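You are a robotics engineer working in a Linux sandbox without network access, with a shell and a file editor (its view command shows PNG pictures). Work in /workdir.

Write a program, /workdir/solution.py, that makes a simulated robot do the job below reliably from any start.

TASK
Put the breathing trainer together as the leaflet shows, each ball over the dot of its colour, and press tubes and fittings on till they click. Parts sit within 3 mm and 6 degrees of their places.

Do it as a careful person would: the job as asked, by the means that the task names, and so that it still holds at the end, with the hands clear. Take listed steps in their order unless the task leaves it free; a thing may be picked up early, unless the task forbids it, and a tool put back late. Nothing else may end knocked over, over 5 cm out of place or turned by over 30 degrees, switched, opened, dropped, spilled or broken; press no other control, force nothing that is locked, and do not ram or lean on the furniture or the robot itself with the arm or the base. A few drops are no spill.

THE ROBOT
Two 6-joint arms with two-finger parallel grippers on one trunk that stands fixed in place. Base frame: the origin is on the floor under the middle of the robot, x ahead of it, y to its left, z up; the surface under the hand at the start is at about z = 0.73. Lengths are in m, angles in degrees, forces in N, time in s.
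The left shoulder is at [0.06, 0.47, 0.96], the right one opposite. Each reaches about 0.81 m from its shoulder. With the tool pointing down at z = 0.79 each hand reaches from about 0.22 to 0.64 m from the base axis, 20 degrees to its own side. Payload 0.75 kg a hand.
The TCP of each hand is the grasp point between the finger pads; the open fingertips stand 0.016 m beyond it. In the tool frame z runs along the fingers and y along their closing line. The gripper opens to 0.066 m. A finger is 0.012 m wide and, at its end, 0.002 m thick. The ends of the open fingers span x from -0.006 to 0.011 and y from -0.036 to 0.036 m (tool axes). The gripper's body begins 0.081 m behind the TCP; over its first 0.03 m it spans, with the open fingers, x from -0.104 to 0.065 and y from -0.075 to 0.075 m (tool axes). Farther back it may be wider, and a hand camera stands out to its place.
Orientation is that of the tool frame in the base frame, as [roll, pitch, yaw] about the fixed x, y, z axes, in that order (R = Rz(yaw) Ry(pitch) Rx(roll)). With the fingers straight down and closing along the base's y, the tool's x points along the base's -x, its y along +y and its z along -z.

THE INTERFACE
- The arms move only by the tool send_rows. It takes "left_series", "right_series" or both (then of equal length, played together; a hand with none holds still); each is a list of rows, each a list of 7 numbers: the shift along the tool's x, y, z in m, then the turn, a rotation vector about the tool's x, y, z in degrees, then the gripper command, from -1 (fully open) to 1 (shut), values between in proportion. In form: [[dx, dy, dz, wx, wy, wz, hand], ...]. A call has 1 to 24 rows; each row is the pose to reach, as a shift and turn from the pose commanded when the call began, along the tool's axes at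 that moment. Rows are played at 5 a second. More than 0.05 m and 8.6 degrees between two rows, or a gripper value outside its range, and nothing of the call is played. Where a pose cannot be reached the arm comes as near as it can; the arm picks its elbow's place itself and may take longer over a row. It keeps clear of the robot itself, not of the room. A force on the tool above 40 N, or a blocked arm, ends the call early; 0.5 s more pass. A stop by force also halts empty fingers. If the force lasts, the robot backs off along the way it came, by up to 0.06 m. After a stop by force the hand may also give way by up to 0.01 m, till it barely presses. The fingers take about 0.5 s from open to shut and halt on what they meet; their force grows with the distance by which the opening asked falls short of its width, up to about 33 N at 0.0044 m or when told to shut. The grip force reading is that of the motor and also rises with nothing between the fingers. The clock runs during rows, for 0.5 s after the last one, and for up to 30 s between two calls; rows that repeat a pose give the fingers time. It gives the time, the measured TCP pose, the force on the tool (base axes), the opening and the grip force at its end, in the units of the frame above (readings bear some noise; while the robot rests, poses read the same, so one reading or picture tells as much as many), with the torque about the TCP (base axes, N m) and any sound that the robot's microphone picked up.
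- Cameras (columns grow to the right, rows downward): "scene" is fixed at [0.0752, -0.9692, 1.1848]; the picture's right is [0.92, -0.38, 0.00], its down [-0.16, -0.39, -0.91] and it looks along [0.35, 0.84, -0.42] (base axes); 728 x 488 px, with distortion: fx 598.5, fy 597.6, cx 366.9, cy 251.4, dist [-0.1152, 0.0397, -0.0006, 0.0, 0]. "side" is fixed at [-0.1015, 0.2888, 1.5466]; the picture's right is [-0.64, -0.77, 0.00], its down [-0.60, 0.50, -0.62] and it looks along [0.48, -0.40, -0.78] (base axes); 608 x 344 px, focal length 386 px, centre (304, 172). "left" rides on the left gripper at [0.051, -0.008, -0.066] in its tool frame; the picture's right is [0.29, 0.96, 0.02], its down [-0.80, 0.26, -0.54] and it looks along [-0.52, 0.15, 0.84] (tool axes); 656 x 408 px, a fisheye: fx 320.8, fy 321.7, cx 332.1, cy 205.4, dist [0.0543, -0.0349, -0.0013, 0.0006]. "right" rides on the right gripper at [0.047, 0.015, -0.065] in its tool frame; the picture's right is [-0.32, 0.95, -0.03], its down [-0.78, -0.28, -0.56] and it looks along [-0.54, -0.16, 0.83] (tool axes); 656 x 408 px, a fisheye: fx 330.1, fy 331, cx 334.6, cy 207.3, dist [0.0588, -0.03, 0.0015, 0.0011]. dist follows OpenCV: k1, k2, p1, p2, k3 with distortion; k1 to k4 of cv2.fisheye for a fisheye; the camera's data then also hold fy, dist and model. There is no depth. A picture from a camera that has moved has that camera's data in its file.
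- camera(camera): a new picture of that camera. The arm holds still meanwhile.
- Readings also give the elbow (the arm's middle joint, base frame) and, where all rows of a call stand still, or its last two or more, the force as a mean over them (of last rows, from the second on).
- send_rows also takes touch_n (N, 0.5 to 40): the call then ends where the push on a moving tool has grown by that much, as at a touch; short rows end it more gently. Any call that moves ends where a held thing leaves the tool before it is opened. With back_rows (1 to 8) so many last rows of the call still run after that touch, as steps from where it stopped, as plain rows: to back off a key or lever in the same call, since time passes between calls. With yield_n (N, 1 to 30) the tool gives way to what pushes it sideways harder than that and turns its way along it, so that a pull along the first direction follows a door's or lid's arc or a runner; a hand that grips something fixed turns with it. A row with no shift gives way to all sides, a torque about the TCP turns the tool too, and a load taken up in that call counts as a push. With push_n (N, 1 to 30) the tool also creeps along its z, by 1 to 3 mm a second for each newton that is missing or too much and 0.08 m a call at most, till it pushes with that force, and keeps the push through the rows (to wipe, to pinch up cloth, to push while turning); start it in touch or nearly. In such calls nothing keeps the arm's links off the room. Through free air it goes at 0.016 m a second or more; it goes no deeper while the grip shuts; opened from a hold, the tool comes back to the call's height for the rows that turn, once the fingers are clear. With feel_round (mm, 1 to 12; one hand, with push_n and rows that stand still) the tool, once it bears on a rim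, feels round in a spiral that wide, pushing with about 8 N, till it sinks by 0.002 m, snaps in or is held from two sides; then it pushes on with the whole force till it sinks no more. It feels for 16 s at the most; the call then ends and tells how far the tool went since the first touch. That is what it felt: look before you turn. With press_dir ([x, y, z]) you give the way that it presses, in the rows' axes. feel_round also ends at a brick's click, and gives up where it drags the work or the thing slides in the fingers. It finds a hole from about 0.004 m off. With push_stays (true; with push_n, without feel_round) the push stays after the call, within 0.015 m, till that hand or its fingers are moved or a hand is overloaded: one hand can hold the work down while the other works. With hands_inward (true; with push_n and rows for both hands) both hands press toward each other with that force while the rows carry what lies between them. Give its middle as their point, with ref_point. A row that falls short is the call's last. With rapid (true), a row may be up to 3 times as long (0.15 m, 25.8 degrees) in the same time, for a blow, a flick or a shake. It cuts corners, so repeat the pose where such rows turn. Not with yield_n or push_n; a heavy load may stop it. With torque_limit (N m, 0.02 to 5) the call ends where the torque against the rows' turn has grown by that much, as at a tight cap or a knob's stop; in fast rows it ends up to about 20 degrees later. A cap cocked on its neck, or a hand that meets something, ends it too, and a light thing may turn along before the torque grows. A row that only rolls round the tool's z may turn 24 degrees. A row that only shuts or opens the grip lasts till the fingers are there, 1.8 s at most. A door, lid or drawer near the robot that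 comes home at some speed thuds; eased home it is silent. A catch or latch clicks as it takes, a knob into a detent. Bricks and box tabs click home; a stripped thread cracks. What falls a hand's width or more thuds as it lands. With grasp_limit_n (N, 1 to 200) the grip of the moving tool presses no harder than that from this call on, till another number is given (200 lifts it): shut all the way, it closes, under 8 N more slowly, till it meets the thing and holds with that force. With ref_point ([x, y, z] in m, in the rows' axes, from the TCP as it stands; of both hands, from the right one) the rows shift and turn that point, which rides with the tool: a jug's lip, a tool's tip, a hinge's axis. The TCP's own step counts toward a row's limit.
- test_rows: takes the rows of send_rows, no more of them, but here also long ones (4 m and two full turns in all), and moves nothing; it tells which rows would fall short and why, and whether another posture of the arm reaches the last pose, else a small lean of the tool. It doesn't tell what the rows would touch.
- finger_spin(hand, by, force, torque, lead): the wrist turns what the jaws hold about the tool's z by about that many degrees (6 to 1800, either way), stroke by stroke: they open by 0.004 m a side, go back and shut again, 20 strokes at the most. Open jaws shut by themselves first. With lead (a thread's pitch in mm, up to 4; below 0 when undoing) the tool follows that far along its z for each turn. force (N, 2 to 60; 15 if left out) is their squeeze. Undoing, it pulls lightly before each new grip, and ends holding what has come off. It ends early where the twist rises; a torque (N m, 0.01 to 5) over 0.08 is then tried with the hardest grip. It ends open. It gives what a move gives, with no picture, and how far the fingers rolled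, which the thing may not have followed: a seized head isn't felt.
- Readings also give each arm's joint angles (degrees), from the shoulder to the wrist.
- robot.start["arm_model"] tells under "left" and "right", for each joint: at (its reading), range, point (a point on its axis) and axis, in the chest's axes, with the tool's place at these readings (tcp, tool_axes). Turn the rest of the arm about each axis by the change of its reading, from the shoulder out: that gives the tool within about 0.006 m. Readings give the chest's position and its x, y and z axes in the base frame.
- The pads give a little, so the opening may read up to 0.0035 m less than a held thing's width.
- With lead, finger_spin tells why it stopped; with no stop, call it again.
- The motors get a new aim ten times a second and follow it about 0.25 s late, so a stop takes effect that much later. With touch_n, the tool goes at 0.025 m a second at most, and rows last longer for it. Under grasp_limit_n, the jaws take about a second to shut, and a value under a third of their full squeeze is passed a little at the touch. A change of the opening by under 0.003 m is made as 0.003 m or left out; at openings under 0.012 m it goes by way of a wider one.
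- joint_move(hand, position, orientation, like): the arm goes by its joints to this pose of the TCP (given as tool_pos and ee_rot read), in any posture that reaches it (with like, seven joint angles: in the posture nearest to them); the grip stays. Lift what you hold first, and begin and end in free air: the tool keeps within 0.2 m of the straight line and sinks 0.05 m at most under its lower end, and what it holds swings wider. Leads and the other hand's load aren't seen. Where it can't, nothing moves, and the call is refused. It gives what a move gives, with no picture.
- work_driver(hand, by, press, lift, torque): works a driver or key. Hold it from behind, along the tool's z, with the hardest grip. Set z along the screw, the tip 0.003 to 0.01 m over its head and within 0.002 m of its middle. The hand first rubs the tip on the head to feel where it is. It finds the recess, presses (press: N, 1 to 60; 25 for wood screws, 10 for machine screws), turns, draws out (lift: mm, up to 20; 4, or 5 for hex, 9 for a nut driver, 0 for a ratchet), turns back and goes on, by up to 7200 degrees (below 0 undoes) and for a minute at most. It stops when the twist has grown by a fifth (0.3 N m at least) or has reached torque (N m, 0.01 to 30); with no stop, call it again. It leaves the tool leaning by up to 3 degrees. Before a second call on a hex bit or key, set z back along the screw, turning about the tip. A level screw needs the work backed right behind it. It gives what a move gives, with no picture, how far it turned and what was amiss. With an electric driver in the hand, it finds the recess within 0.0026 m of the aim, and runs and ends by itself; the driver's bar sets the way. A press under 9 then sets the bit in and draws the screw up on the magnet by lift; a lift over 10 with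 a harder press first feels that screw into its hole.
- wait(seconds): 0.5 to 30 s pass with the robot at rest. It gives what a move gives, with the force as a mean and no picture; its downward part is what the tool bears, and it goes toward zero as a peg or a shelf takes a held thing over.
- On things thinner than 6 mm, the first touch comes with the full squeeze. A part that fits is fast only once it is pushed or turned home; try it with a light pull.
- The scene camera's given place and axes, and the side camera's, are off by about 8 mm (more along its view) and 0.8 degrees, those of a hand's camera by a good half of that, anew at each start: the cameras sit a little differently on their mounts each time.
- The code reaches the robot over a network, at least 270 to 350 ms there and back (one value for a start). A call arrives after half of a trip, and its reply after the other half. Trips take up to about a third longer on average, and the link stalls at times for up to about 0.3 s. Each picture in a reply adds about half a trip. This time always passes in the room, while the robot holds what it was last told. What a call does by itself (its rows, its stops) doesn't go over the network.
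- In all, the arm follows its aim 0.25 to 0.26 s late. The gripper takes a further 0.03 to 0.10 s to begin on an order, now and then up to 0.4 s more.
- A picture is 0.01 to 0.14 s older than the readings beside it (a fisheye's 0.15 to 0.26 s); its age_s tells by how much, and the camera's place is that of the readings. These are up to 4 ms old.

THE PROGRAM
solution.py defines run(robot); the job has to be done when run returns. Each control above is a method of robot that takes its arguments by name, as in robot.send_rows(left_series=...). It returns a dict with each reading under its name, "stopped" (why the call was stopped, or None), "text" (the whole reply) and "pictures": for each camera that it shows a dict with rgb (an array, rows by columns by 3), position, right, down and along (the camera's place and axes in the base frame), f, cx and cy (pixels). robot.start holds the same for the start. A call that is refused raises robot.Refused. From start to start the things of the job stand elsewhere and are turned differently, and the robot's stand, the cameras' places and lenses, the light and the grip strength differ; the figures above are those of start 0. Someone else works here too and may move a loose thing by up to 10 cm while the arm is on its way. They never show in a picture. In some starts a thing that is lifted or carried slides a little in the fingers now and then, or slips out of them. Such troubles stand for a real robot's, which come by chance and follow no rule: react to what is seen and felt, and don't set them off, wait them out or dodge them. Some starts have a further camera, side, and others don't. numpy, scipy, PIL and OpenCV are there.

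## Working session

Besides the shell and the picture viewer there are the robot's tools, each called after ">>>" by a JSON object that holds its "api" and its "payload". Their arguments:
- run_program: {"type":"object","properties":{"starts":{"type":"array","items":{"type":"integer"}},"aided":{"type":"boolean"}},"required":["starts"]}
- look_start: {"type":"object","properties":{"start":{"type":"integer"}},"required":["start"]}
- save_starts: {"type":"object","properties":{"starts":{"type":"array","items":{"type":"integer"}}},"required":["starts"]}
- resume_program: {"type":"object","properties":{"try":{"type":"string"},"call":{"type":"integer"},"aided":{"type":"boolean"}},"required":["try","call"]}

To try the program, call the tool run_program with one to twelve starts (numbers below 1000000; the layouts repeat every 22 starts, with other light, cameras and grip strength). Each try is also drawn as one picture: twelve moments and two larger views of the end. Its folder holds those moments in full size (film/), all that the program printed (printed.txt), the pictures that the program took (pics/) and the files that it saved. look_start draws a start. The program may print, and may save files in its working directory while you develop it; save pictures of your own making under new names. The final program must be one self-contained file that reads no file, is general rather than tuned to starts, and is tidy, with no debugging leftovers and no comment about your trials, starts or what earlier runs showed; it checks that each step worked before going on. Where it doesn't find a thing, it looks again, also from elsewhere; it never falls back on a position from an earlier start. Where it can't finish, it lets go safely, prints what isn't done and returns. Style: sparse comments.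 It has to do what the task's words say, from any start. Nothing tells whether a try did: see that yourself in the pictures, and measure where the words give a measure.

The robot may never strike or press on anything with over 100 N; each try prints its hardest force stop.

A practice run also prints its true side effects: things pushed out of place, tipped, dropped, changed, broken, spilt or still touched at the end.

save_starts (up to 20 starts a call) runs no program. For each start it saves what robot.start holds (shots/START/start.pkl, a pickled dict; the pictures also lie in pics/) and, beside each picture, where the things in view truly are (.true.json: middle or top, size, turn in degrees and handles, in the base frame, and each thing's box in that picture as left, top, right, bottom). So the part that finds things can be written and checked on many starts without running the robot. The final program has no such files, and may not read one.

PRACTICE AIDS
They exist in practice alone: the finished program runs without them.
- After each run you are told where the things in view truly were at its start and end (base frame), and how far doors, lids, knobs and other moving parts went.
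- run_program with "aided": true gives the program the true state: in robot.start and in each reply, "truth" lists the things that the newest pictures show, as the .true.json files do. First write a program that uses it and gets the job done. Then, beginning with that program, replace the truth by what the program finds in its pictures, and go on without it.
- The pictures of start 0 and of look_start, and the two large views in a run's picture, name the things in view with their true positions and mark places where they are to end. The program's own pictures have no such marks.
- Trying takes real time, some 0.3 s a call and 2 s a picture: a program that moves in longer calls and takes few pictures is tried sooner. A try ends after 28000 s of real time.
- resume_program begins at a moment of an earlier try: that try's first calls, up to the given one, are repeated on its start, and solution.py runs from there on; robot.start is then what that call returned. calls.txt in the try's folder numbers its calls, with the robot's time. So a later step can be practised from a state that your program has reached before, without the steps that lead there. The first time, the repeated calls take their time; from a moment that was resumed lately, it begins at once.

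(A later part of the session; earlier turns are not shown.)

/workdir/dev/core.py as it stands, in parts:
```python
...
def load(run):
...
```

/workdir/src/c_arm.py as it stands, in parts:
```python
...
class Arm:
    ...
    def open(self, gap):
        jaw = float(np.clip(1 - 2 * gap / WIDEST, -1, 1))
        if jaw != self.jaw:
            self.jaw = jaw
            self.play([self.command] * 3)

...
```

```bash
cd /workdir && cat src/j_scout.py src/k_carry.py
```

```text
# ---------------------------------------------------------------- finding and measuring

SURVEY = {"left": [(0.33, 0.27), (0.55, 0.30), (0.46, 0.15), (0.60, 0.08), (0.33, 0.02)],
          "right": [(0.32, -0.44), (0.50, -0.42), (0.50, -0.17), (0.33, -0.17)]}
AREAS = {"left": ((0.19, 0.75), (-0.3, 0.5)), "right": ((0.19, 0.68), (-0.62, 0.1))}
STOCK = {"left": [SEAT] * 3 + [TUBE] * 3 + list(BALLS.values()), "right": [HEAD, FILTER, NECK, MOUTHPIECE]}
STANDING = [3 * MM, 3 * MM, 1.5 * MM, 0.3 * DEG, 0.3 * DEG, 2 * DEG]
GRIPPED = [1.5 * MM, 0.4 * MM, 1.5 * MM, 0.8 * DEG, 3 * DEG, 0.8 * DEG]


def solid(things):
    return [thing for thing in things if thing[0] is not TUBE]


def facing(view, thing, others):
    """The view without the solid things that stand in front of this one."""
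    def distance(shape, T):
        return np.inf if shape is BASE else norm(shape.middle(T) - view.T[:3, 3])
    return view.without([other for other in solid(others) if distance(*other) < distance(*thing)])


def grip_doubt(hand, shape, held):
    """How a part may have moved in the fingers, its roll about its own axis included."""
    roll = doubt(hand @ held, [0] * 5 + [4 * DEG * (shape is MOUTHPIECE)])
    return doubt(hand @ shift(0, 0, -HOLDS[shape].depth * MM), GRIPPED) + roll


def levelled(shape, T):
    """The pose set upright if it nearly is."""
    if angle_between(T[:3, 2], EZ) > (2 if shape is HEAD else 7) * DEG:
        return T
    return along(shape.middle(T), EZ, T[:3, 0]) @ shift(-shape.middle(np.eye(4)))


class Scout(Bench):
    def overview(self, arm, scatter):
        spots = SURVEY[arm.side] + self.dice.normal(size=2) * scatter
        return list(self.look(arm, [(np.r_[at, self.table], 0.34, (0.1, 0, -1)) for at in spots]))

    def survey(self, scatter):
        """Calibrates both arms on the base and finds everything; gives the colours of the dots."""
        views = []
        for arm in self.arms:
            views += [self.picture(arm)] + self.overview(arm, scatter)
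            find_eye(arm, [v for v in views if v.arm is arm])
            for view in views:
                view.place()
            fit = next(filter(None, (sight_base(v, self.table) for v in reversed(views))), None)
            if not fit:
                raise Trouble("the base is not in sight")
            views += self.look_round(arm, raised(fit.T, 30 * MM)[:3, 3], 0.25, ((0, 0), (0.7, 0), (0.4, 0.6), (0.4, -0.6)))
        sightings = [Sighting(v, fit) for v, fit in ((v, sight_base(v, self.table)) for v in views) if fit]
        dots = [colour_order([s.view], apply(s.T, BASE.size(np.c_[DOTS, [PLATE] * 3]))) for s in sightings]
        self.table, self.base = calibrate(self.arms, sightings)
        for view in views:
            view.place()
        self.fixtures = find_fixtures([v.without(self.trainer()) for v in views], self.table)
        for arm in reversed(self.arms):
            self.take_stock([v for v in views if v.arm is arm], STOCK[arm.side], AREAS[arm.side])
        return max(dots, key=dots.count)

    def take_stock(self, views, stock, area):
        """Finds anew those of these parts that are not yet fitted."""
        wanted = list(stock)
        for shape, _ in self.fitted:
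            if shape in wanted:
                wanted.remove(shape)
        screens = [STAND, *[t for t in self.fixtures if t[0] is LEAFLET], *solid(self.trainer())]
        self.loose = [t for t in self.loose if t[0] not in stock]
        self.loose += find_parts([v.without(screens) for v in views], wanted, self.table, area, self.trainer() + self.loose)
        mark_('stock', loose=self.loose)

    def sight_trainer(self, view, T, others=()):
        """The base's fit near T, or None."""
        moves = nudges(BASE.middle(T), (10 * MM, 2.5 * MM), (10 * MM, 2.5 * MM), None, None, None, (4 * DEG, 2 * DEG))
        starts = T, moves[rate([view.without(solid([*others, *self.trainer(T)[1:]]))], BASE, T, moves, 4.0).argmax()] @ T
        fit = max((Fit([view.without(solid([*others, *self.trainer(S)[1:]]))], BASE, S, STANDING, (7, 4, 3, 2, 2),
                       prior=shift(*S[:2, 3], self.table) @ turn(2, yaw_of(S))) for S in starts), key=lambda f: f.score)
        mark_('base', shape=BASE, T0=T, T=fit.T, score=fit.score, seen=fit.seen, arm=view.arm)
        return fit if fit.score > 0.38 and fit.support > 30 else None

    def find_base(self, arm):
        for view in self.look_round(arm, raised(self.base, 30 * MM)[:3, 3], 0.28, ((0.2, 0), (0.6, 0.5), (0.6, -0.5))):
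            area = np.add.outer(self.base[:2, 3], [-0.14, 0.14])
            starts = scan([view], BASE, shift(0, 0, self.table), area, np.arange(0, 360, 5) * DEG, 3,
                          self.table + BASE.size(PLATE), 3 * MM)
            fits = [fit for fit in (self.sight_trainer(view, T) for T in [self.base, *starts]) if fit and fit.support > 60]
            if fits:
                self.base = max(fits, key=lambda f: f.support).T
                return
        raise Trouble("the base is not in sight")

    def sight_part(self, view, shape, T):
        """The pose of a resting part near T."""
        long_ = shape in (BASE, HEAD) or abs(T[2, 2]) < 0.7
        moves = nudges(shape.middle(T), (10 * MM, 2 * MM), (10 * MM, 2 * MM), None, None, None, long_ and (6 * DEG, 6 * DEG))
        plain = TUBE_CORE if shape is TUBE and long_ else shape
        fit = max((refine([view], shape, S, [5 * MM, 5 * MM, 1.5 * MM, 3 * DEG, 3 * DEG, 10 * DEG], (7, 5, 3, 2, 2))
                   for S in (T, moves[rate([view], plain, T, moves, 3.5).argmax()] @ T)), key=lambda f: f.score)
        mark_('sight', shape=shape, T0=T, T=fit.T, score=fit.score, seen=fit.seen, arm=view.arm)
        if fit.score < 0.28:
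            raise Trouble("the part is no longer there")
        return levelled(shape, fit.T)

    def sight_held(self, arm, view):
        """Updates how the part lies in the fingers, where it may have slid or swivelled."""
        shape, held = arm.held
        view, pivot = view.riding(), -HOLDS[shape].depth * MM * EZ
        moves = nudges(pivot, (10 * MM, 2 * MM), None, (10 * MM, 2 * MM), None, (21 * DEG, 3 * DEG), None)
        starts = held, moves[rate([view], shape, held, moves, 5.0).argmax()] @ held
        fits = [Bundle([(view, shape, T, [1])], pivot, [grip_doubt(shift(-pivot), shape, T)], (9, 6, 4, 3, 2, 2)) for T in starts]
        k = int(fits[1].score > 1.15 * fits[0].score + 0.05)
        mark_('held', shape=shape, T0=held, T=fits[k].move([1]) @ starts[k], score=fits[k].score, seen=(fits[k].seen, k, round(fits[1 - k].score, 2)), arm=arm)
        if fits[k].score > 0.2:
            arm.held = shape, fits[k].move([1]) @ starts[k]

    def post_observer(self, arm, joint, views):
        """Brings the free hand's camera to where it adds most to these views of a joint."""
        other, aim = self.other(arm), 0.6 * joint + 0.4 * raised(self.base, 20 * MM)[:3, 3]
        space = self.space(other)
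        space.things.append((OTHER_HAND, shift(joint - (arm.pose() @ arm.held[1])[:3, 3] - 15 * MM * EZ) @ arm.pose()))

        def across(eyes):
            rays = unit(eyes - joint)
            return np.eye(3) - rays[..., None] * rays[..., None, :]

        def dislike(eyes):
            spread = inv(sum(across(v.T[:3, 3]) for v in views) + across(eyes) + 0.15 * np.eye(3))
            labels = np.mean([space.hidden(eyes, p) for p in apply(self.base, BASE.size(np.c_[DOTS, [PLATE] * 3]))], 0)
            stale = sum(angle_between(eyes - joint, v.T[:3, 3] - joint) < 30 * DEG for v in views)
            return spread[:, 0, 0] + spread[:, 1, 1] + 2.5 * space.hidden(eyes, joint) + labels + stale

        q = space.viewpoint(other, aim, 0.21, dislike)
        if q is not None:
            self.travel(other, q)
            other.open(WIDEST)

    def observe(self, arm, joint, thing, views, count):
        """Views from the free hand, each placed by the base, until there are so many in all."""
        other, tried, good = self.other(arm), list(views), []
        hand = [apply(arm.pose(), P) for P in (*finger_hulls(arm.gap), PALM[:10, :3] * [1.8, 1.3, 0.9])]
        while len(views + good) < count and len(tried) < count + 1:
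            if len(tried) > len(views) or self.parked(other):
                self.post_observer(arm, joint, tried)
            view = self.picture(other).cover(*hand)
            fit = self.sight_trainer(view, self.base, [thing])
            tried.append(view)
            if fit:
                view.T = self.base @ inv(fit.T) @ view.T
                good.append(view)
        return good

    def align(self, arm, joint, count):
        """Measures the held part against the trainer, from so many directions; the joint is given on the base."""
        own = self.picture(arm)
        self.sight_held(arm, own)
        shape, pose = thing = arm.held[0], arm.pose() @ arm.held[1]
        fit = self.sight_trainer(own, self.base, [thing])
        self.base = fit.T if fit else self.base
        useful = fit and own.shows(apply(pose, shape.size(shape.pieces[0].low))).mean() > 0.15
        others = self.observe(arm, apply(self.base, joint), thing, [own] if useful else [], count)
        if not fit and not others:
            raise Trouble("the base is no longer there")
        pivot, things = pose[:3, 3], [thing, *self.trainer()]
        grip, hand, *cameras = np.eye(2 + len(others))
        terms = [(facing(view, t, things), *t, camera + (grip + hand) * (t is thing))
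                 for view, camera in zip([own, *others], [-hand, *cameras]) for t in things
                 if t is thing or (t[0] not in (SEAT, *BALLS.values()) and (fit or view is not own))]
        start = np.zeros(6 * len(grip))
        if not fit:
            moves = nudges(pivot, (10 * MM, MM), (10 * MM, MM), (2 * MM, 2 * MM), None, None, None)
            start[6:9] = moves[rate([facing(v, thing, things) for v in others], shape, pose, moves, 2.5).argmax(), :3, 3]
        doubts = [grip_doubt(shift(-pivot) @ arm.pose(), *arm.held), *[doubt(np.eye(4), STANDING)] * (len(grip) - 1)]
        bundle = Bundle(terms, pivot, doubts, (6, 4, 3, 2, 2), start)
        mark_('joint', shape=shape, T0=pose, T=bundle.move(grip + hand) @ pose, arm=arm, base=self.base, fitted=self.fitted, x=bundle.x,
              tally=[t for t, term in zip(bundle.tally, terms) if term[2] is pose],
              cams=[(v.arm.side, v.index, inv(bundle.move(c)) @ v.T) for v, c in zip([own, *others], [-hand, *cameras])])
        arm.held = shape, inv(arm.pose()) @ bundle.move(grip) @ pose
        self.base = bundle.move(-hand) @ self.base

    def shows_home(self, view, shape, home):
        """Whether a view shows the part in its place."""
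        base = self.sight_trainer(view, self.base, [(shape, self.base @ home)])
        if not base:
            return False
        T = base.T @ home
        view = facing(view, (shape, T), self.trainer(base.T))
        if isinstance(shape, Ball):
            mark_('home', shape=shape, T0=T, T=T, score=0, seen=colour_at([view], inside(shape, T)), arm=view.arm)
            return BALLS.get(colour_name(colour_at([view], inside(shape, T)))) is shape
        fit = Fit([view], shape, T, [MM, MM, 1.5 * MM, DEG, DEG, DEG], (4, 3, 2, 2))
        mark_('home', shape=shape, T0=T, T=fit.T, score=fit.score, seen=fit.seen, arm=view.arm)
        return fit.score > 0.3 and norm((fit.T - T)[:3, 3]) < 3 * MM

    def at_home(self, arm, shape, home):
        """Whether the part is in its place, as seen from where the hands are or else from round about."""
        point = shape.middle(self.base @ home)
        views = itertools.chain((self.picture(a) for a in self.arms if not self.parked(a)),
                                self.look_round(arm, point, 0.2, ((0.7, 0), (0.5, 0.6), (0.5, -0.6))))
        return any(self.shows_home(view, shape, home) for view in views)


# ---------------------------------------------------------------- picking up and putting down

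Plan = namedtuple("Plan", "cost arm thing pose grip gap", defaults=[np.inf] + [None] * 5)
SLACK = 7 * MM
GIVE = 1.5 * MM


def width_of(shape):
    return shape.size(HOLDS[shape].width)


def unseen(arm, grip):
    """Cost of a grip that leaves the part's lower end out of the hand's picture."""
    _, y, z = apply(inv(arm.eye) @ inv(grip), np.zeros(3))
    return 1.5 * np.clip((abs(np.arctan2(y, z)) - 24 * DEG) / (10 * DEG), 0, 1)


class Carrier(Scout):
    def options(self, arm, thing):
        """The ways in which an arm can pick a thing up, the cheapest first."""
        shape, pose = thing
        upright, space, plans = pose[2, 2] > 0.7, self.space(), []
        G, dislike = grips(shape, upright)
        flipped = pose @ shift(0, 0, shape.size(shape.height)) @ turn(0, np.pi)
        for end in [pose, flipped] if shape is TUBE and not upright else [pose]:
            T = end @ G
            lean = (angle_between(T[..., :3, 2], -EZ) / (50 * DEG)) ** 2 + (T[..., 2, 1] / 0.35) ** 2
            gaps = np.minimum(width_of(shape) + np.array([16, 9]) * MM, WIDEST)
            cost = np.full((*lean.shape, 2), np.inf)
            for n, gap in enumerate(gaps):
                cost[lean < 4, n] = lean[lean < 4] + 0.5 * n + space.descent(arm, raised(T[lean < 4], GIVE), hand_spheres(gap))[0]
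            for k, row in enumerate(cost + dislike[:, None, None]):
                for j in np.argsort(row.min(1))[:1 if len(likenesses(shape)) > 2 else 6]:
                    if np.isfinite(row[j].min()):
                        plans.append(Plan(row[j].min(), arm, thing, end, G[k, j], gaps[row[j].argmin()]))
        return sorted(plans, key=lambda plan: plan.cost)

    def placing(self, arm, shape, grip, goal, but=None):
        """The cheapest of the like poses in which the part can be set down: cost, the part's pose and the posture."""
        poses = goal @ likenesses(shape)
        T = poses @ grip
        cost, q = self.space(but=but).descent(arm, T, hand_spheres(width_of(shape) + SLACK - 2 * MM))
        cost += 0.3 * (angle_between(T[:, :3, 2], -EZ) / (60 * DEG)) ** 2 + 0.03 * np.nan_to_num(np.abs(q[:, 5]))
        k = cost.argmin()
        return cost[k], poses[k], q[k]

    def choose(self, things, goal):
        """The cheapest plan to bring one of these things to the goal."""
        best = Plan()
        for plan in sorted((p for arm in self.arms for t in things for p in self.options(arm, t)), key=lambda p: p.cost):
            (shape, pose), cost = plan.thing, plan.cost + unseen(plan.arm, plan.grip)
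            if cost < best.cost:
                cost += self.placing(plan.arm, shape, plan.grip, goal, pose)[0]
                best = plan._replace(cost=cost) if cost < best.cost else best
        return best

    def pick(self, plan):
        _, arm, thing, pose, grip, gap = plan
        shape = thing[0]
        self.park(self.other(arm))
        q = self.space().descent(arm, raised(pose @ grip, GIVE), hand_spheres(gap))[1]
        self.travel(arm, arm.solve(raised(pose @ grip, LIFTS[-1]), q))
        arm.open(WIDEST)
        pose = self.sight_part(self.picture(arm), shape, pose)
        arm.open(gap)
        arm.lower(raised(pose @ grip, 30 * MM), 4 * MM)
        pose = self.sight_part(self.picture(arm), shape, pose)
        arm.lower(raised(pose @ grip, 14 * MM), 1.5 * MM)
        arm.glide(pose @ grip, touch_n=9)
        mark_('down', T=pose @ grip, arm=arm)
        held = centred(shape, inv(arm.pose()) @ pose, grip)
        arm.open(0)
        mark_('shut', arm=arm)
        if not 0.55 * width_of(shape) < arm.gap < width_of(shape) + 3 * MM:
            arm.open(gap)
            raise Trouble("the grip missed")
        arm.held = shape, held
        self.loose = [t for t in self.loose if t is not thing]
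        arm.rise(LIFTS[-1])
        self.sight_held(arm, self.picture(arm))

    def set_down(self, arm, pose, q):
        shape = arm.held[0]
        self.travel(arm, arm.solve(raised(pose @ inv(arm.held[1]), 45 * MM), q))
        self.sight_held(arm, self.picture(arm))
        arm.glide(raised(pose @ inv(arm.held[1]), 12 * MM))
        arm.glide(raised(pose @ inv(arm.held[1]), -2 * MM), free=False, touch_n=9)
        arm.release(2 * SLACK)
        arm.rise(LIFTS[-1])
        return shape, pose

    def off_table(self, P):
        """How far points lie outside the part of the table that is known to be there."""
        things = self.fixtures[:-1] + self.loose + self.trainer()
        hull = ConvexHull(np.concatenate([apply(T, shape.size(shape.corners))[:, :2] for shape, T in things])).equations
        return (P[..., :2] @ hull[:, :2].T + hull[:, 2]).max(-1)

    def free_spots(self, radius):
        """Level spots on the boards and the table with that much room round them."""
        P = np.stack(np.meshgrid(np.arange(0.27, 0.56, 0.02), np.arange(-0.46, 0.34, 0.02), [0, BASE.size(6)]), -1).reshape(-1, 3)
        P = P[self.off_table(P) < -radius] + self.table * EZ
        disc = np.array([(r * np.cos(t), r * np.sin(t), 0, 0) for r in np.linspace(0, radius, 5) for t in np.arange(0, 6.2, 0.3)])
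        room = self.space().clearance(shift(P[:, None] + disc[:, :3] + 8 * MM * EZ), np.zeros((1, 4)))
        return P[(np.abs(room - 8 * MM) < 1.5 * MM).all(1)]

    def put_aside(self, arm, goal):
        """Sets the held part down so that a new grip can best bring it to the goal."""
        shape, grip = arm.held[0], inv(arm.held[1])
        rests = [(np.eye(4), 0.3)]
        if shape in (TUBE, NECK, MOUTHPIECE):
            rests += [(lying(shape, 0), 0)]
        choices = []
        for rest, cost in rests:
            spots = self.free_spots(norm(apply(rest, shape.size(shape.corners))[:, :2], axis=1).max() + 3 * MM)
            spots = sorted(spots, key=lambda p: abs(norm((p - arm.shoulder[:3, 3])[:2]) - 0.42))[:9:4]
            yaws = [0] if rest[2, 2] > 0.7 and len(likenesses(shape)) > 2 else range(0, 360, 30)
            for spot, yaw in itertools.product(spots, yaws):
                more, pose, q = self.placing(arm, shape, grip, shift(spot) @ turn(2, yaw * DEG) @ rest)
                choices.append((cost + more, pose, q))
        best = np.inf, None
        for cost, pose, q in sorted(choices, key=lambda c: c[0])[:24]:
            if cost < best[0]:
                cost += min(self.choose([(shape, pose)], goal).cost, 20)
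                best = (cost, pose, q) if cost < best[0] else best
        mark_('aside', cost=best[0])
        if best[1] is None:
            raise Trouble("there is no place to put the part down")
        self.park(self.other(arm))
        self.loose.append(self.set_down(arm, *best[1:]))

    def fetch(self, shape, goal):
        """Gets a part into a hand that can bring it to the goal, by way of a new grip if need be."""
        for limit in (3.5, 5, np.inf):
            things = [t for t in self.loose if t[0] is shape]
            if not things:
                raise Trouble("the part is not in sight")
            plan = self.choose(things, goal)
            mark_('choose', cost=plan.cost)
            if plan.cost < limit:
                return self.pick(plan)
            plan = min((p for arm in self.arms for t in things for p in self.options(arm, t)), key=lambda p: p.cost, default=None)
            if not plan:
                break
            self.pick(plan)
            self.put_aside(plan.arm, goal)
        raise Trouble("no hand can get at the part")

    def awkward(self, T):
        """How hard it would be to build the trainer with its base at these poses."""
        left, right = (arm.shoulder[:2, 3] for arm in self.arms)
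        collars = apply(T, BASE.size(np.c_[COLLARS, [0] * 3]))[..., :2]
        fittings = apply(T, BASE.size([(*SPIGOT_AT, 0), (0, POST_AT[1], 0)]))[..., :2]
        far = np.maximum(norm(collars - left, axis=-1).max(-1), norm(fittings - right, axis=-1).max(-1))
        near = np.minimum(collars[..., 0].min(-1), fittings[..., 0].min(-1))
        return ((np.maximum(far - 0.57, 0) / 0.06) ** 2 + (np.maximum(0.29 - near, 0) / 0.04) ** 2
                + (np.maximum(np.abs(wrap(yaw_of(T) - 40 * DEG)) - 20 * DEG, 0) / (30 * DEG)) ** 2)

    def base_spots(self):
        """Free places for the base and their costs, the best first."""
        x, y, yaw = (a.ravel() for a in np.meshgrid(np.arange(0.28, 0.52, 0.01), np.arange(-0.26, 0.1, 0.01), np.arange(-70, 151, 10) * DEG))
        T = shift(np.c_[x, y, np.full(len(x), self.table)]) @ turn(2, yaw)
        cost = self.awkward(T) + soft(-self.off_table(apply(T, BASE.size(BASE.pieces[0].low[::4]))).max(1), -10 * MM, 0)
        ok = np.isfinite(cost)
        spheres = part_spheres(Shape(BASE.pieces[:1]), np.eye(4))
        cost[ok] += soft(Space(0, self.fixtures + self.loose).clearance(T[ok], spheres), 6 * MM, 25 * MM)
        order = np.argsort(cost)[:np.isfinite(cost).sum()]
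        keep = np.unique(np.r_[np.arange(40), np.geomspace(40, 3000, 80)].astype(int))
        return T[order[keep[keep < len(order)]]], cost[order[keep[keep < len(order)]]]

    def shift_base(self):
        """Carries the base by its post to where both hands can work on it; false if it is well enough where it is."""
        spots, costs = self.base_spots()
        best = self.awkward(self.base) - 0.5, None, None
        for plan in (p for arm in self.arms for p in self.options(arm, (BASE, self.base)) if len(spots)):
            total = plan.cost + costs + self.space(but=self.base).descent(plan.arm, spots @ plan.grip, hand_spheres(plan.gap))[0]
            if total.min() < best[0]:
                best = total.min(), plan, spots[total.argmin()]
        _, plan, spot = best
        mark_('shift', now=self.awkward(self.base), then=best[0], T0=self.base, T=spot)
        if plan:
            self.pick(plan)
            q = self.space().descent(plan.arm, spot @ plan.grip, hand_spheres(plan.gap))[1]
            self.base = spot
            self.set_down(plan.arm, spot, q)
            self.find_base(plan.arm)
        return bool(plan)


def centred(shape, held, grip):
    """The part's pose in the hand once the closing fingers have centred and squared it."""
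    depth = HOLDS[shape].depth * MM
    at = apply(held @ grip, -depth * EZ)
    return shift(at * [1, 0, 1]) @ turn(1, to_twist(held @ grip)[4]) @ shift(0, 0, depth) @ inv(grip)
```

```bash
cd /workdir && cat src/l_job.py dev/log.py dev/core.py dev/tr.py dev/sh.py dev/rs.py
```

```text
# ---------------------------------------------------------------- the job

# A part's place on the base, how far above it the part first meets the trainer, and whether it has to click.
Step = namedtuple("Step", "name shape home entry clicks")


def leaflet(colours):
    def step(name, shape, at, z, entry, clicks=True):
        return Step(name, shape, shift(BASE.size([*at, z])), BASE.size(entry), clicks)

    return [*[step(f"seat for the {name} ball", SEAT, at, 18, 8, False) for name, at in zip(colours, COLLARS)],
            *[step(f"tube for the {name} ball", TUBE, at, 18, 22) for name, at in zip(colours, COLLARS)],
            *[step(f"{name} ball", BALLS[name], at, 37.7, 79, False) for name, at in zip(colours, COLLARS)],
            step("head", HEAD, (-1.2, 20), 110, 9), step("filter", FILTER, SPIGOT_AT, 26, 9),
            step("neck", NECK, SPIGOT_AT, 52.8, 11.3), step("mouthpiece", MOUTHPIECE, SPIGOT_AT, 111.8, 10)]


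def last_held(step):
    """Where on the base the hand lets go of the part: a ball at the top of its tube."""
    return raised(step.home, step.entry * isinstance(step.shape, Ball))


class Job(Carrier):
    def approach(self, arm, step, joint):
        """Brings the held part over its place; gives the pose on the base in which it is to go there."""
        for _ in range(3):
            held = arm.held[1]
            cost, pose, q = self.placing(arm, step.shape, inv(held), self.base @ last_held(step))
            if not np.isfinite(cost):
                self.put_aside(arm, self.base @ last_held(step))
                raise Trouble("the place is out of reach with this grip")
            goal = inv(self.base) @ pose
            self.park(self.other(arm))
            self.travel(arm, arm.solve(raised(pose @ inv(held), joint[2] - last_held(step)[2, 3] + 40 * MM), q))
            self.align(arm, joint, 1)
            if norm(to_twist(arm.held[1] @ inv(held))[3:]) < 6 * DEG or isinstance(step.shape, Ball):
                break
        return goal

    def insert(self, arm, step, radius):
        """Puts the held part in its place and lets go; true if it clicked."""
        joint, clicks = raised(step.home, step.entry)[:3, 3], arm.clicks
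        goal = self.approach(arm, step, joint)

        def hand(height, offset=(0, 0)):
            return shift(*offset, height) @ self.base @ goal @ inv(arm.held[1])

        if isinstance(step.shape, Ball):
            arm.lower(hand(14 * MM), 3 * MM)
            self.align(arm, joint, 1)
            arm.lower(hand(0), 1.5 * MM)
        else:
            pecks = [(0, 0)] * 2 + [(radius * np.cos(t), radius * np.sin(t)) for t in np.array([0, 120, 240, 60, 180, 300]) * DEG]
            arm.lower(hand(step.entry + 9 * MM), 3 * MM)
            for k, offset in enumerate(pecks):
                self.align(arm, joint, 3 if k == 1 else 2)
                arm.lower(hand(step.entry + 2.5 * MM, offset), 0.8 * MM)
                mark_('peck', k=k, shape=step.shape, home=step.home, T=hand(0, offset), arm=arm)
                if arm.sink(hand(0, offset), arm.held[1][:3, 3]) or arm.clicks > clicks:
                    break
                mark_('stuck', k=k, shape=step.shape, home=step.home, T=hand(0, offset), arm=arm)
                arm.rise(step.entry + 10 * MM - (arm.pose() - hand(0))[2, 3])
            else:
                raise Trouble("the part does not go on")
            mark_('sunk', k=k, shape=step.shape, home=step.home, T=hand(0, offset), arm=arm)
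            for k in range(3 * step.clicks):
                if k:
                    self.align(arm, joint, 2)
                    arm.glide(hand(0), speed=0.015, free=False)
                    arm.sway(hand(0), arm.held[1][:3, 3], 1.5 * MM, 5)
                if arm.clicks > clicks or arm.press(arm.held[1][:3, 3]):
                    break
        mark_('let', k=0, shape=step.shape, home=step.home, T=hand(0), arm=arm)
        arm.release(SLACK)
        arm.rise(LIFTS[-1])
        return arm.clicks > clicks

    def thumb(self, step):
        """Presses a part that stands in its place home from above, with the fingers shut; true if it clicked."""
        shape = step.shape
        top = self.base @ raised(step.home, shape.size(shape.height) - 22 * MM * (shape is TUBE))
        T = top @ turn(2, np.arange(0, 360, 15) * DEG)[:, None] @ turn(1, np.pi + np.arange(-40, 41, 10) * DEG)
        choices = []
        for arm in self.arms:
            cost, q = self.space().descent(arm, T, hand_spheres(0))
            cost += (angle_between(T[..., :3, 2], -EZ) / (20 * DEG)) ** 2
            best = np.unravel_index(cost.argmin(), cost.shape)
            choices.append((cost[best], arm, inv(self.base) @ T[best], q[best]))
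        cost, arm, hand, q = min(choices, key=lambda c: c[0])
        if not np.isfinite(cost):
            raise Trouble("no hand can press the part home")
        self.loose.append((shape, self.base @ step.home))
        self.park(self.other(arm))
        self.travel(arm, arm.solve(raised(self.base @ hand, LIFTS[-1]), q))
        arm.open(WIDEST)
        fit = self.sight_trainer(self.picture(arm), self.base, [self.loose.pop()])
        self.base = fit.T if fit else self.base
        arm.open(0)
        arm.lower(raised(self.base @ hand, 30 * MM), 1.5 * MM)
        arm.sink(raised(self.base @ hand, -15 * MM), np.zeros(3), radii=())
        clicked = arm.press(np.zeros(3))
        arm.rise(LIFTS[-1])
        return clicked

    def holder(self):
        return next((arm for arm in self.arms if arm.held), None)

    def regain(self, step, attempt):
        """Looks the table over anew after something went wrong; true if the part turns out to stand in its place."""
        for arm in self.arms:
            if self.space().clearance(arm.pose(), hand_spheres(arm.gap)) < 25 * MM:
                arm.rise(45 * MM)
        holder = self.holder()
        arm = self.other(holder) if holder else self.arms[step.shape in STOCK["right"]]
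        self.find_base(arm)
        if holder:
            return False
        if self.at_home(arm, step.shape, step.home):
            return True
        self.take_stock(self.overview(arm, 0.02), STOCK[arm.side], AREAS[arm.side])
        return False

    def fit(self, step):
        problem = None
        for attempt in range(7):
            try:
                mark_('attempt', job=self, name=step.name, attempt=attempt, problem=problem)
                if attempt and self.regain(step, attempt):
                    if not step.clicks or self.thumb(step):
                        return
                    raise Trouble("it stands in its place but does not click")
                if attempt in (2, 4) and self.holder():
                    self.put_aside(self.holder(), self.base @ last_held(step))
                if not self.holder():
                    self.fetch(step.shape, self.base @ last_held(step))
                arm = self.holder()
                clicked = self.insert(arm, step, (2.2, 3.8)[attempt % 2] * MM)
                if clicked if step.clicks else self.at_home(arm, step.shape, step.home):
                    return
                raise Trouble("it did not click" if step.clicks else "it does not show in its place")
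            except (Trouble, self.robot.Refused) as error:
                problem = error
        raise Trouble(problem)

    def prepare(self):
        """Surveys the table and brings the base within reach; gives the colours of its dots."""
        for attempt in range(4):
            try:
                colours = self.survey(0.03 * bool(attempt))
                mark_('survey', job=self)
                for _ in range(2):
                    if not self.shift_base():
                        break
                return colours
            except (Trouble, self.robot.Refused) as error:
                problem = error
                mark_('note', text=str(error))
                self.let_go()
        raise Trouble(problem)

    def let_go(self):
        """Sets down whatever a hand still holds and lifts the hands off the table."""
        for arm in self.arms:
            with contextlib.suppress(Trouble, self.robot.Refused):
                if arm.held and arm.held[0] is not BASE:
                    self.put_aside(arm, self.base)
            with contextlib.suppress(Trouble, self.robot.Refused):
                if arm.held:
                    lowest = apply(arm.pose(), part_spheres(*arm.held)[:, :3])[:, 2].min()
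                    arm.glide(raised(arm.pose(), self.table - lowest), free=False, touch_n=9)
                    arm.release(2 * SLACK)
                arm.rise(45 * MM)


def run(robot):
    job = Job(robot)
    steps = leaflet(COLOURS)
    try:
        steps = leaflet(job.prepare())
        for step in steps:
            job.fit(step)
            job.fitted.append((step.shape, step.home))
        print("The trainer is put together.")
    except Trouble as problem:
        print(f"Not fitted: {', '.join(step.name for step in steps[len(job.fitted):])} ({problem}).")
        job.let_go()
    for arm in job.arms:
        with contextlib.suppress(Trouble, robot.Refused):
            job.park(arm)

import os as _os, pickle as _pk, time as _time, traceback as _tb
np.set_printoptions(precision=2, suppress=True, linewidth=200)
LOG = []; STATE = globals().get("STATE", {}); _LAST = [0]
def name_of(shape):
    return next((k for k, v in [*globals().items(), *BALLS.items(), ('B0', BOARDS[0]), ('B1', BOARDS[1]), ('U0', UNSEEN[0][0]), ('U1', UNSEEN[1][0])] if v is shape), None)
def shape_of(n): return {'B0': BOARDS[0], 'B1': BOARDS[1], 'U0': UNSEEN[0][0], 'U1': UNSEEN[1][0], **BALLS, **globals()}[n]
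class Logged:
    def __init__(s, r): s._r = r; s.start = dict(r.start, **STATE.get("start", {})); s.Refused = r.Refused; LOG.append(dict(n='start', kw={}, r=dict(s.start))); s.truth = r.start.get('truth')
    def __getattr__(s, n):
        def call(**kw):
            if len(LOG) > 3200: raise KeyError('too long')
            try: r = getattr(s._r, n)(**kw)
            except s.Refused as e:
                LOG.append(dict(n=n, kw=kw, refused=str(e))); raise
            LOG.append(dict(n=n, kw=kw, r=dict(r)))
            if r.get('pictures'):
                _os.makedirs('mine', exist_ok=True); LOG[-1]['r']['pictures'] = {}; _LAST[0] = len(LOG) - 1
                for k, p in r['pictures'].items():
                    f = 'mine/%04d_%s.png' % (len(LOG) - 1, k); cv2.imwrite(f, np.ascontiguousarray(p['rgb'][..., ::-1])); LOG[-1]['r']['pictures'][k] = dict(p, rgb=f)
            if r.get('truth'): s.truth = r['truth']
            return r
        return call
_vi = View.__init__
def _vinit(s, *a): _vi(s, *a); s.index = _LAST[0]
View.__init__ = _vinit
_names = lambda things: [(name_of(s), T) for s, T in things]
_ARM = ('eye', 'offset', 'flex', 'root', 'tip', 'heading', 'friction', 'doubt', 'jaw', 'command', 'clicks')
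def mark_(n, **kw):
    if 'shape' in kw: kw['shape'] = name_of(kw['shape'])
    for k in ('loose', 'fitted'):
        if k in kw: kw[k] = _names(kw[k])
    if 'arm' in kw:
        a = kw.pop('arm'); kw.update(side=a.side, pose=a.pose(), gap=a.gap, cal={k: a.__dict__[k] for k in _ARM[:5]}, command=a.command.copy(), q=a.q.copy(), held=a.held and a.held[1], force=a.force)
    if 'job' in kw:
        j = kw.pop('job'); kw.update(table=j.table, base=j.base, things={k: _names(j.__dict__[k]) for k in ('fixtures', 'loose', 'fitted')},
            arms=[copy.deepcopy(dict({k: a.__dict__[k] for k in _ARM}, held=a.held and _names([a.held])[0])) for a in j.arms])
    if kw.get('problem') is not None:
        kw['where'] = [f.name for f in _tb.extract_tb(kw['problem'].__traceback__)][1:]; kw['problem'] = str(kw['problem'])
    LOG.append(dict(n='mark', what=n, scale=Shape.scale, **kw))
    if n == 'attempt':
        dump()
        if STATE.get('name') == kw['name'] and kw['attempt'] < STATE['attempt']: raise Trouble('resumed')
def dump(): _pk.dump(LOG, open('log.pkl', 'wb'))
if STATE:
    def _survey(j, scatter):
        Shape.scale, j.table, j.base = STATE['scale'], STATE['table'], STATE['base']
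        for k in ('fixtures', 'loose'): j.__dict__[k] = [(shape_of(s), T) for s, T in STATE['things'][k]]
        for a, d in zip(j.arms, STATE['arms']): a.__dict__.update(d); a.held = a.held and (shape_of(a.held[0]), a.held[1])
        return list(COLOURS)
    Job.survey = _survey; _fit = Job.fit
    def _fit2(j, step):
        k = len(j.fitted) - len(STATE['things']['fitted'])
        if 0 <= k < STATE.get('count', 99): _fit(j, step)
    Job.fit = _fit2
_run = run
def run(robot):
    try: _run(Logged(robot))
    except Exception: _tb.print_exc(limit=-3)
    dump()
import pickle,glob,sys,time,os
SRC='/workdir/src/'
for _f in open(SRC+'order.txt').read().split(): exec(compile(open(SRC+_f).read(),SRC+_f,'exec'))
np.set_printoptions(precision=2,suppress=True,linewidth=200)
class Stub:
    def __init__(s,start): s.start=start
def readlog(run):
    run=os.path.basename(sorted(glob.glob('/workdir/runs/*'+str(run)))[-1]); L=pickle.load(open('/workdir/runs/%s/log.pkl'%run,'rb')); L[0]['run']=run
    for e in L:
        if run<'018' and 'scale' in e: e['scale']*=168/180
    return L
def pic(L,i):
    s=L[i]['kw']['camera']; p=L[i]['r']['pictures'][s]
    return dict(p,rgb=cv2.imread('/workdir/runs/%s/%s'%(L[0]['run'],p['rgb']))[...,::-1].copy()) if isinstance(p['rgb'],str) else p
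def shape_of(n): return BALLS.get(n) or globals()[n]
def view_at(L,i):
    """the last picture before mark i, with that mark's calibration"""
    m=L[i]; a=Arm(Stub(L[0]['r']),m['side']); a.__dict__.update(m['cal']); Shape.scale=m['scale']
    while L[i]['n']!='camera' or L[i]['kw']['camera']!=a.side: i-=1
    j=i
    while 't' not in L[j].get('r',{}) or L[j]['n']=='camera': j-=1
    a.note(L[j]['r']); v=View(pic(L,i),a); v.i=i; v.truth=L[i]['r'].get('truth'); return v
def load(run):
    L=readlog(run); rb=Stub(L[0]['r']); arms={s:Arm(rb,s) for s in('left','right')}; views=[]; tag=None
    for s,a in arms.items(): v=View(rb.start['pictures'][s],a); v.tag='start'; v.truth=rb.start.get('truth'); v.i=0; views.append(v)
    for i,e in enumerate(L[1:]):
        if e['n']=='mark': tag=e['what']
        elif 't' in e.get('r',{}):
            for a in arms.values(): a.note(e['r'])
        elif e['n']=='camera' and e['kw']['camera'] in arms:
            s=e['kw']['camera']; v=View(pic(L,i+1),arms[s]); v.tag=tag; v.truth=e['r'].get('truth'); v.i=i+1; views.append(v)
    return arms,views,L
def draw(v,things,k=1,crop=None,gain=True,mask=False):
    im=v.rgb[...,::-1].astype('f'); im=np.clip(im*(230/np.percentile(im,98) if gain else 1),0,255).astype('u1')
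    if mask: im[v.clear==0]=im[v.clear==0]//2+np.array([60,0,0],'u1')
    im=cv2.resize(im,None,fx=k,fy=k,interpolation=cv2.INTER_CUBIC); c=None
    for shape,T in things:
        P,X,step,con=outline(v,shape,T); o,w,seen=measure(v,X,step,con,2); uv=(v.project(X)+.5)*k-.5; c=uv.mean(0) if c is None else c
        for u,o,w,s in zip(uv,o,w,seen):
            if s: cv2.circle(im,tuple(int(round(a)) for a in u),0 if k<2 else 1,(0,255,255) if w>0 and abs(o)<1 else (0,0,255),-1)
    if crop: im=cv2.getRectSubPix(im,(crop,crop) if np.isscalar(crop) else crop,tuple(float(round(a)) for a in c))
    return im
def sheet(ims,cols,out='/workdir/tmp/a.png'):
    ims=list(ims); ims+=[ims[0]*0]*(-len(ims)%cols); cv2.imwrite(out,np.vstack([np.hstack(ims[i:i+cols]) for i in range(0,len(ims),cols)]))
def prepared(run,n=99):
    arms,views,L=load(run); A=list(arms.values()); f='/workdir/runs/%s/cal.pkl'%run
    if os.path.exists(f):
        st,table,B,Shape.scale=pickle.load(open(f,'rb'))
        for a,d in zip(A,st): a.__dict__.update(d)
    else:
        Shape.scale=0.965
        for a in A: find_eye(a,[v for v in views if v.arm is a and v.gap>.064][:6])
        for v in views: v.place()
        S=[]
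        for v in views[:n]:
            q=sight_base(v,.73)
            if q: S.append(Sighting(v,q))
        table,B=calibrate(A,S); print(run,[int(s.epoch) for s in S],B[:3,3],Shape.scale)
        pickle.dump(([{k:a.__dict__[k] for k in('eye','offset','flex','root','tip')} for a in A],table,B,Shape.scale),open(f,'wb'))
    for v in views: v.place()
    return arms,views,L,table,B
KINDS={'ball seat':SEAT,'clear tube':TUBE,'red ball':BALLS['red'],'yellow ball':BALLS['yellow'],'green ball':BALLS['green'],'trainer head':HEAD,'round filter':FILTER,'ribbed neck':NECK,'flat mouthpiece':MOUTHPIECE}
def truths(L,name):
    out=[]
    for e in L:
        for t in e.get('r',{}).get('truth') or []:
            if t['name']==name and not any(norm(np.subtract(t['centre'],o['centre']))<.004 for o in out): out.append(t)
    return out
from core import *
L=readlog(sys.argv[1]); lo,hi=map(int,sys.argv[2:4]); names=sys.argv[4].split(',') if len(sys.argv)>4 else None
np.set_printoptions(precision=1)
B=None; prev=None
for i,e in enumerate(L):
    tr=e.get('r',{}).get('truth')
    if not tr: continue
    for t in tr:
        if t['name'].endswith('trainer base'): B=shift(t['centre'])@turn(2,t['yaw']*DEG); B[2,3]-=t['size'][2]/2
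    if not lo<=i<=hi: continue
    s=[]
    for t in tr:
        if t['name'] in KINDS and (not names or any(n in t['name'] for n in names)):
            p=apply(inv(B),np.array(t['centre']))*1000
            if norm(p[:2])<100: s.append('%s%s'%(t['name'].split()[-1],p)+(' t%s'%t['tilt'] if 'tilt' in t else ''))
    s=' '.join(s)
    if s!=prev: print(i,B[:3,3]*1000,s)
    prev=s
from core import *
L=readlog(sys.argv[1]); k=float(sys.argv[2]); crop=int(sys.argv[3]); plain='p' in sys.argv[4]; ims=[]
for a in sys.argv[5:]:
    i=int(a); m=L[i]; v=view_at(L,i); T=m['T']
    if m['what']=='held': v=v.riding()
    sh=shape_of(m['shape'])
    if plain:
        im=draw(v,[],k); c=(v.pixels(sh.middle(T))+.5)*k; im=cv2.getRectSubPix(im,(crop,crop),tuple(map(float,c)))
    else: im=draw(v,[(sh,T)],k,crop)
    ims.append(im)
sheet(ims,min(len(ims),1500//crop))
from core import *
import base64
L=readlog(sys.argv[1]); i=int(sys.argv[2]); m=dict(L[i]); assert 'things' in m
if len(sys.argv)>3: m['count']=int(sys.argv[3])
s=L[0]['r']; m['start']=dict(arm_model=s['arm_model'],pictures={k:dict(p,rgb=None) for k,p in s['pictures'].items()}); m['start']['chest position']=s['chest position']
print(L[0]['run'],'call',sum(e['n']!='mark' and 'refused' not in e for e in L[1:i]))
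open('/workdir/dev/state.py','w').write('\nimport base64, pickle\nSTATE = pickle.loads(base64.b64decode(%r))\n'%base64.b64encode(pickle.dumps(m)))
```

```bash
cd /workdir && cat dev/rep.py; ls runs/018_start220; python - <<'E'
import pickle
L=pickle.load(open('/workdir/runs/018_start220/log.pkl','rb'))
for t in L[0]['r']['truth']: print(t)
E
```

```text
from core import *
np.set_printoptions(precision=1)
def tw(A,B,sh): return '%s %s'%((sh.middle(A)-sh.middle(B))*1000,to_twist(A@inv(B))[3:]/DEG)
L=readlog(sys.argv[1]); want=sys.argv[2].split(',') if len(sys.argv)>2 and sys.argv[2]!='all' else None; lo,hi=map(int,sys.argv[3:5]) if len(sys.argv)>4 else (0,1e9)
for i,e in enumerate(L):
    if not lo<=i<=hi: continue
    if 'refused' in e: print(i,'REFUSED',e['refused'][:150])
    if e['n']!='mark': continue
    w=e['what']; Shape.scale=e.get('scale',1)
    if want and w not in want: continue
    if w in('sight','base','held','joint'): print(i,w,e['side'][0],e['shape'],'%.2f'%e['score'],e.get('seen',''),tw(e['T'],e['T0'],shape_of(e['shape'])))
    elif w=='down': print(i,w,(e['pose']-e['T'])[:3,3]*1000)
    elif w=='shut': print(i,w,'%.1f'%(e['gap']*1000))
    elif w=='press':
        t=[l for l in e['text'].split('\n') if not l.startswith(('left','right','chest','t:','truth'))]
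        print(i,w,e['shape'],e['tag'],'a%d'%(angle_between(e['pose'][:3,2],-EZ)/DEG),(e['pose']-e['goal'])[:3,3]*1000,'F',e['force'],' '.join(t)[:170])
    elif w=='note': print(i,w,e['text'])
    elif w=='choose': print(i,w,'%.1f'%e['cost'])
calls.txt
film
film.png
log.pkl
mine
pics
printed.txt
solution.py
{'name': 'breathing trainer base', 'centre': [0.386, -0.19, 0.785], 'size': [0.168, 0.091, 0.11], 'yaw': -176.0, 'tilt': 0, 'foot_top_z': [0.73, 0.839]}
{'name': 'ball seat', 'centre': [0.427, 0.028, 0.745], 'size': [0.025, 0.025, 0.02], 'yaw': 6.0, 'tilt': 0, 'foot_top_z': [0.735, 0.756]}
{'name': 'red ball', 'centre': [0.373, 0.015, 0.746], 'size': [0.022, 0.022, 0.022], 'yaw': -85.0, 'tilt': 0, 'foot_top_z': [0.735, 0.758]}
{'name': 'ball seat', 'centre': [0.275, 0.154, 0.74], 'size': [0.025, 0.025, 0.02], 'yaw': -77.0, 'tilt': 0, 'foot_top_z': [0.73, 0.75]}
{'name': 'yellow ball', 'centre': [0.261, -0.069, 0.741], 'size': [0.022, 0.022, 0.022], 'yaw': 150.0, 'tilt': 0, 'foot_top_z': [0.73, 0.752]}
{'name': 'ball seat', 'centre': [0.362, -0.075, 0.74], 'size': [0.025, 0.025, 0.02], 'yaw': -167.0, 'tilt': 0, 'foot_top_z': [0.73, 0.75]}
{'name': 'green ball', 'centre': [0.499, 0.118, 0.746], 'size': [0.022, 0.022, 0.022], 'yaw': 168.0, 'tilt': 0, 'foot_top_z': [0.735, 0.758]}
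{'name': 'clear tube', 'centre': [0.45, 0.146, 0.748], 'size': [0.032, 0.032, 0.093], 'yaw': -24.0, 'tilt': 86, 'foot_top_z': [0.729, 0.768]}
{'name': 'clear tube', 'centre': [0.384, 0.095, 0.751], 'size': [0.032, 0.032, 0.093], 'yaw': -126.0, 'tilt': 90, 'foot_top_z': [0.732, 0.77]}
{'name': 'clear tube', 'centre': [0.586, 0.101, 0.745], 'size': [0.032, 0.032, 0.093], 'yaw': -60.0, 'tilt': 90, 'foot_top_z': [0.73, 0.761]}
{'name': 'trainer head', 'centre': [0.424, -0.453, 0.746], 'size': [0.162, 0.039, 0.022], 'yaw': 118.0, 'tilt': 0, 'foot_top_z': [0.735, 0.758]}
{'name': 'round filter', 'centre': [0.294, -0.449, 0.753], 'size': [0.041, 0.041, 0.035], 'yaw': 65.0, 'tilt': 0, 'foot_top_z': [0.735, 0.771]}
{'name': 'ribbed neck', 'centre': [0.243, -0.498, 0.745], 'size': [0.021, 0.021, 0.064], 'yaw': -163.0, 'tilt': 104, 'foot_top_z': [0.727, 0.763]}
{'name': 'flat mouthpiece', 'centre': [0.369, -0.499, 0.744], 'size': [0.027, 0.02, 0.043], 'yaw': -28.0, 'tilt': 97, 'foot_top_z': [0.73, 0.757]}
{'name': 'white tube board', 'centre': [0.414, 0.038, 0.736], 'size': [0.186, 0.251, 0.013], 'yaw': -94.0, 'tilt': 0, 'foot_top_z': [0.73, 0.743]}
{'name': 'grey fittings board', 'centre': [0.371, -0.443, 0.736], 'size': [0.186, 0.251, 0.012], 'yaw': -88.0, 'tilt': 0, 'foot_top_z': [0.73, 0.742]}
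```

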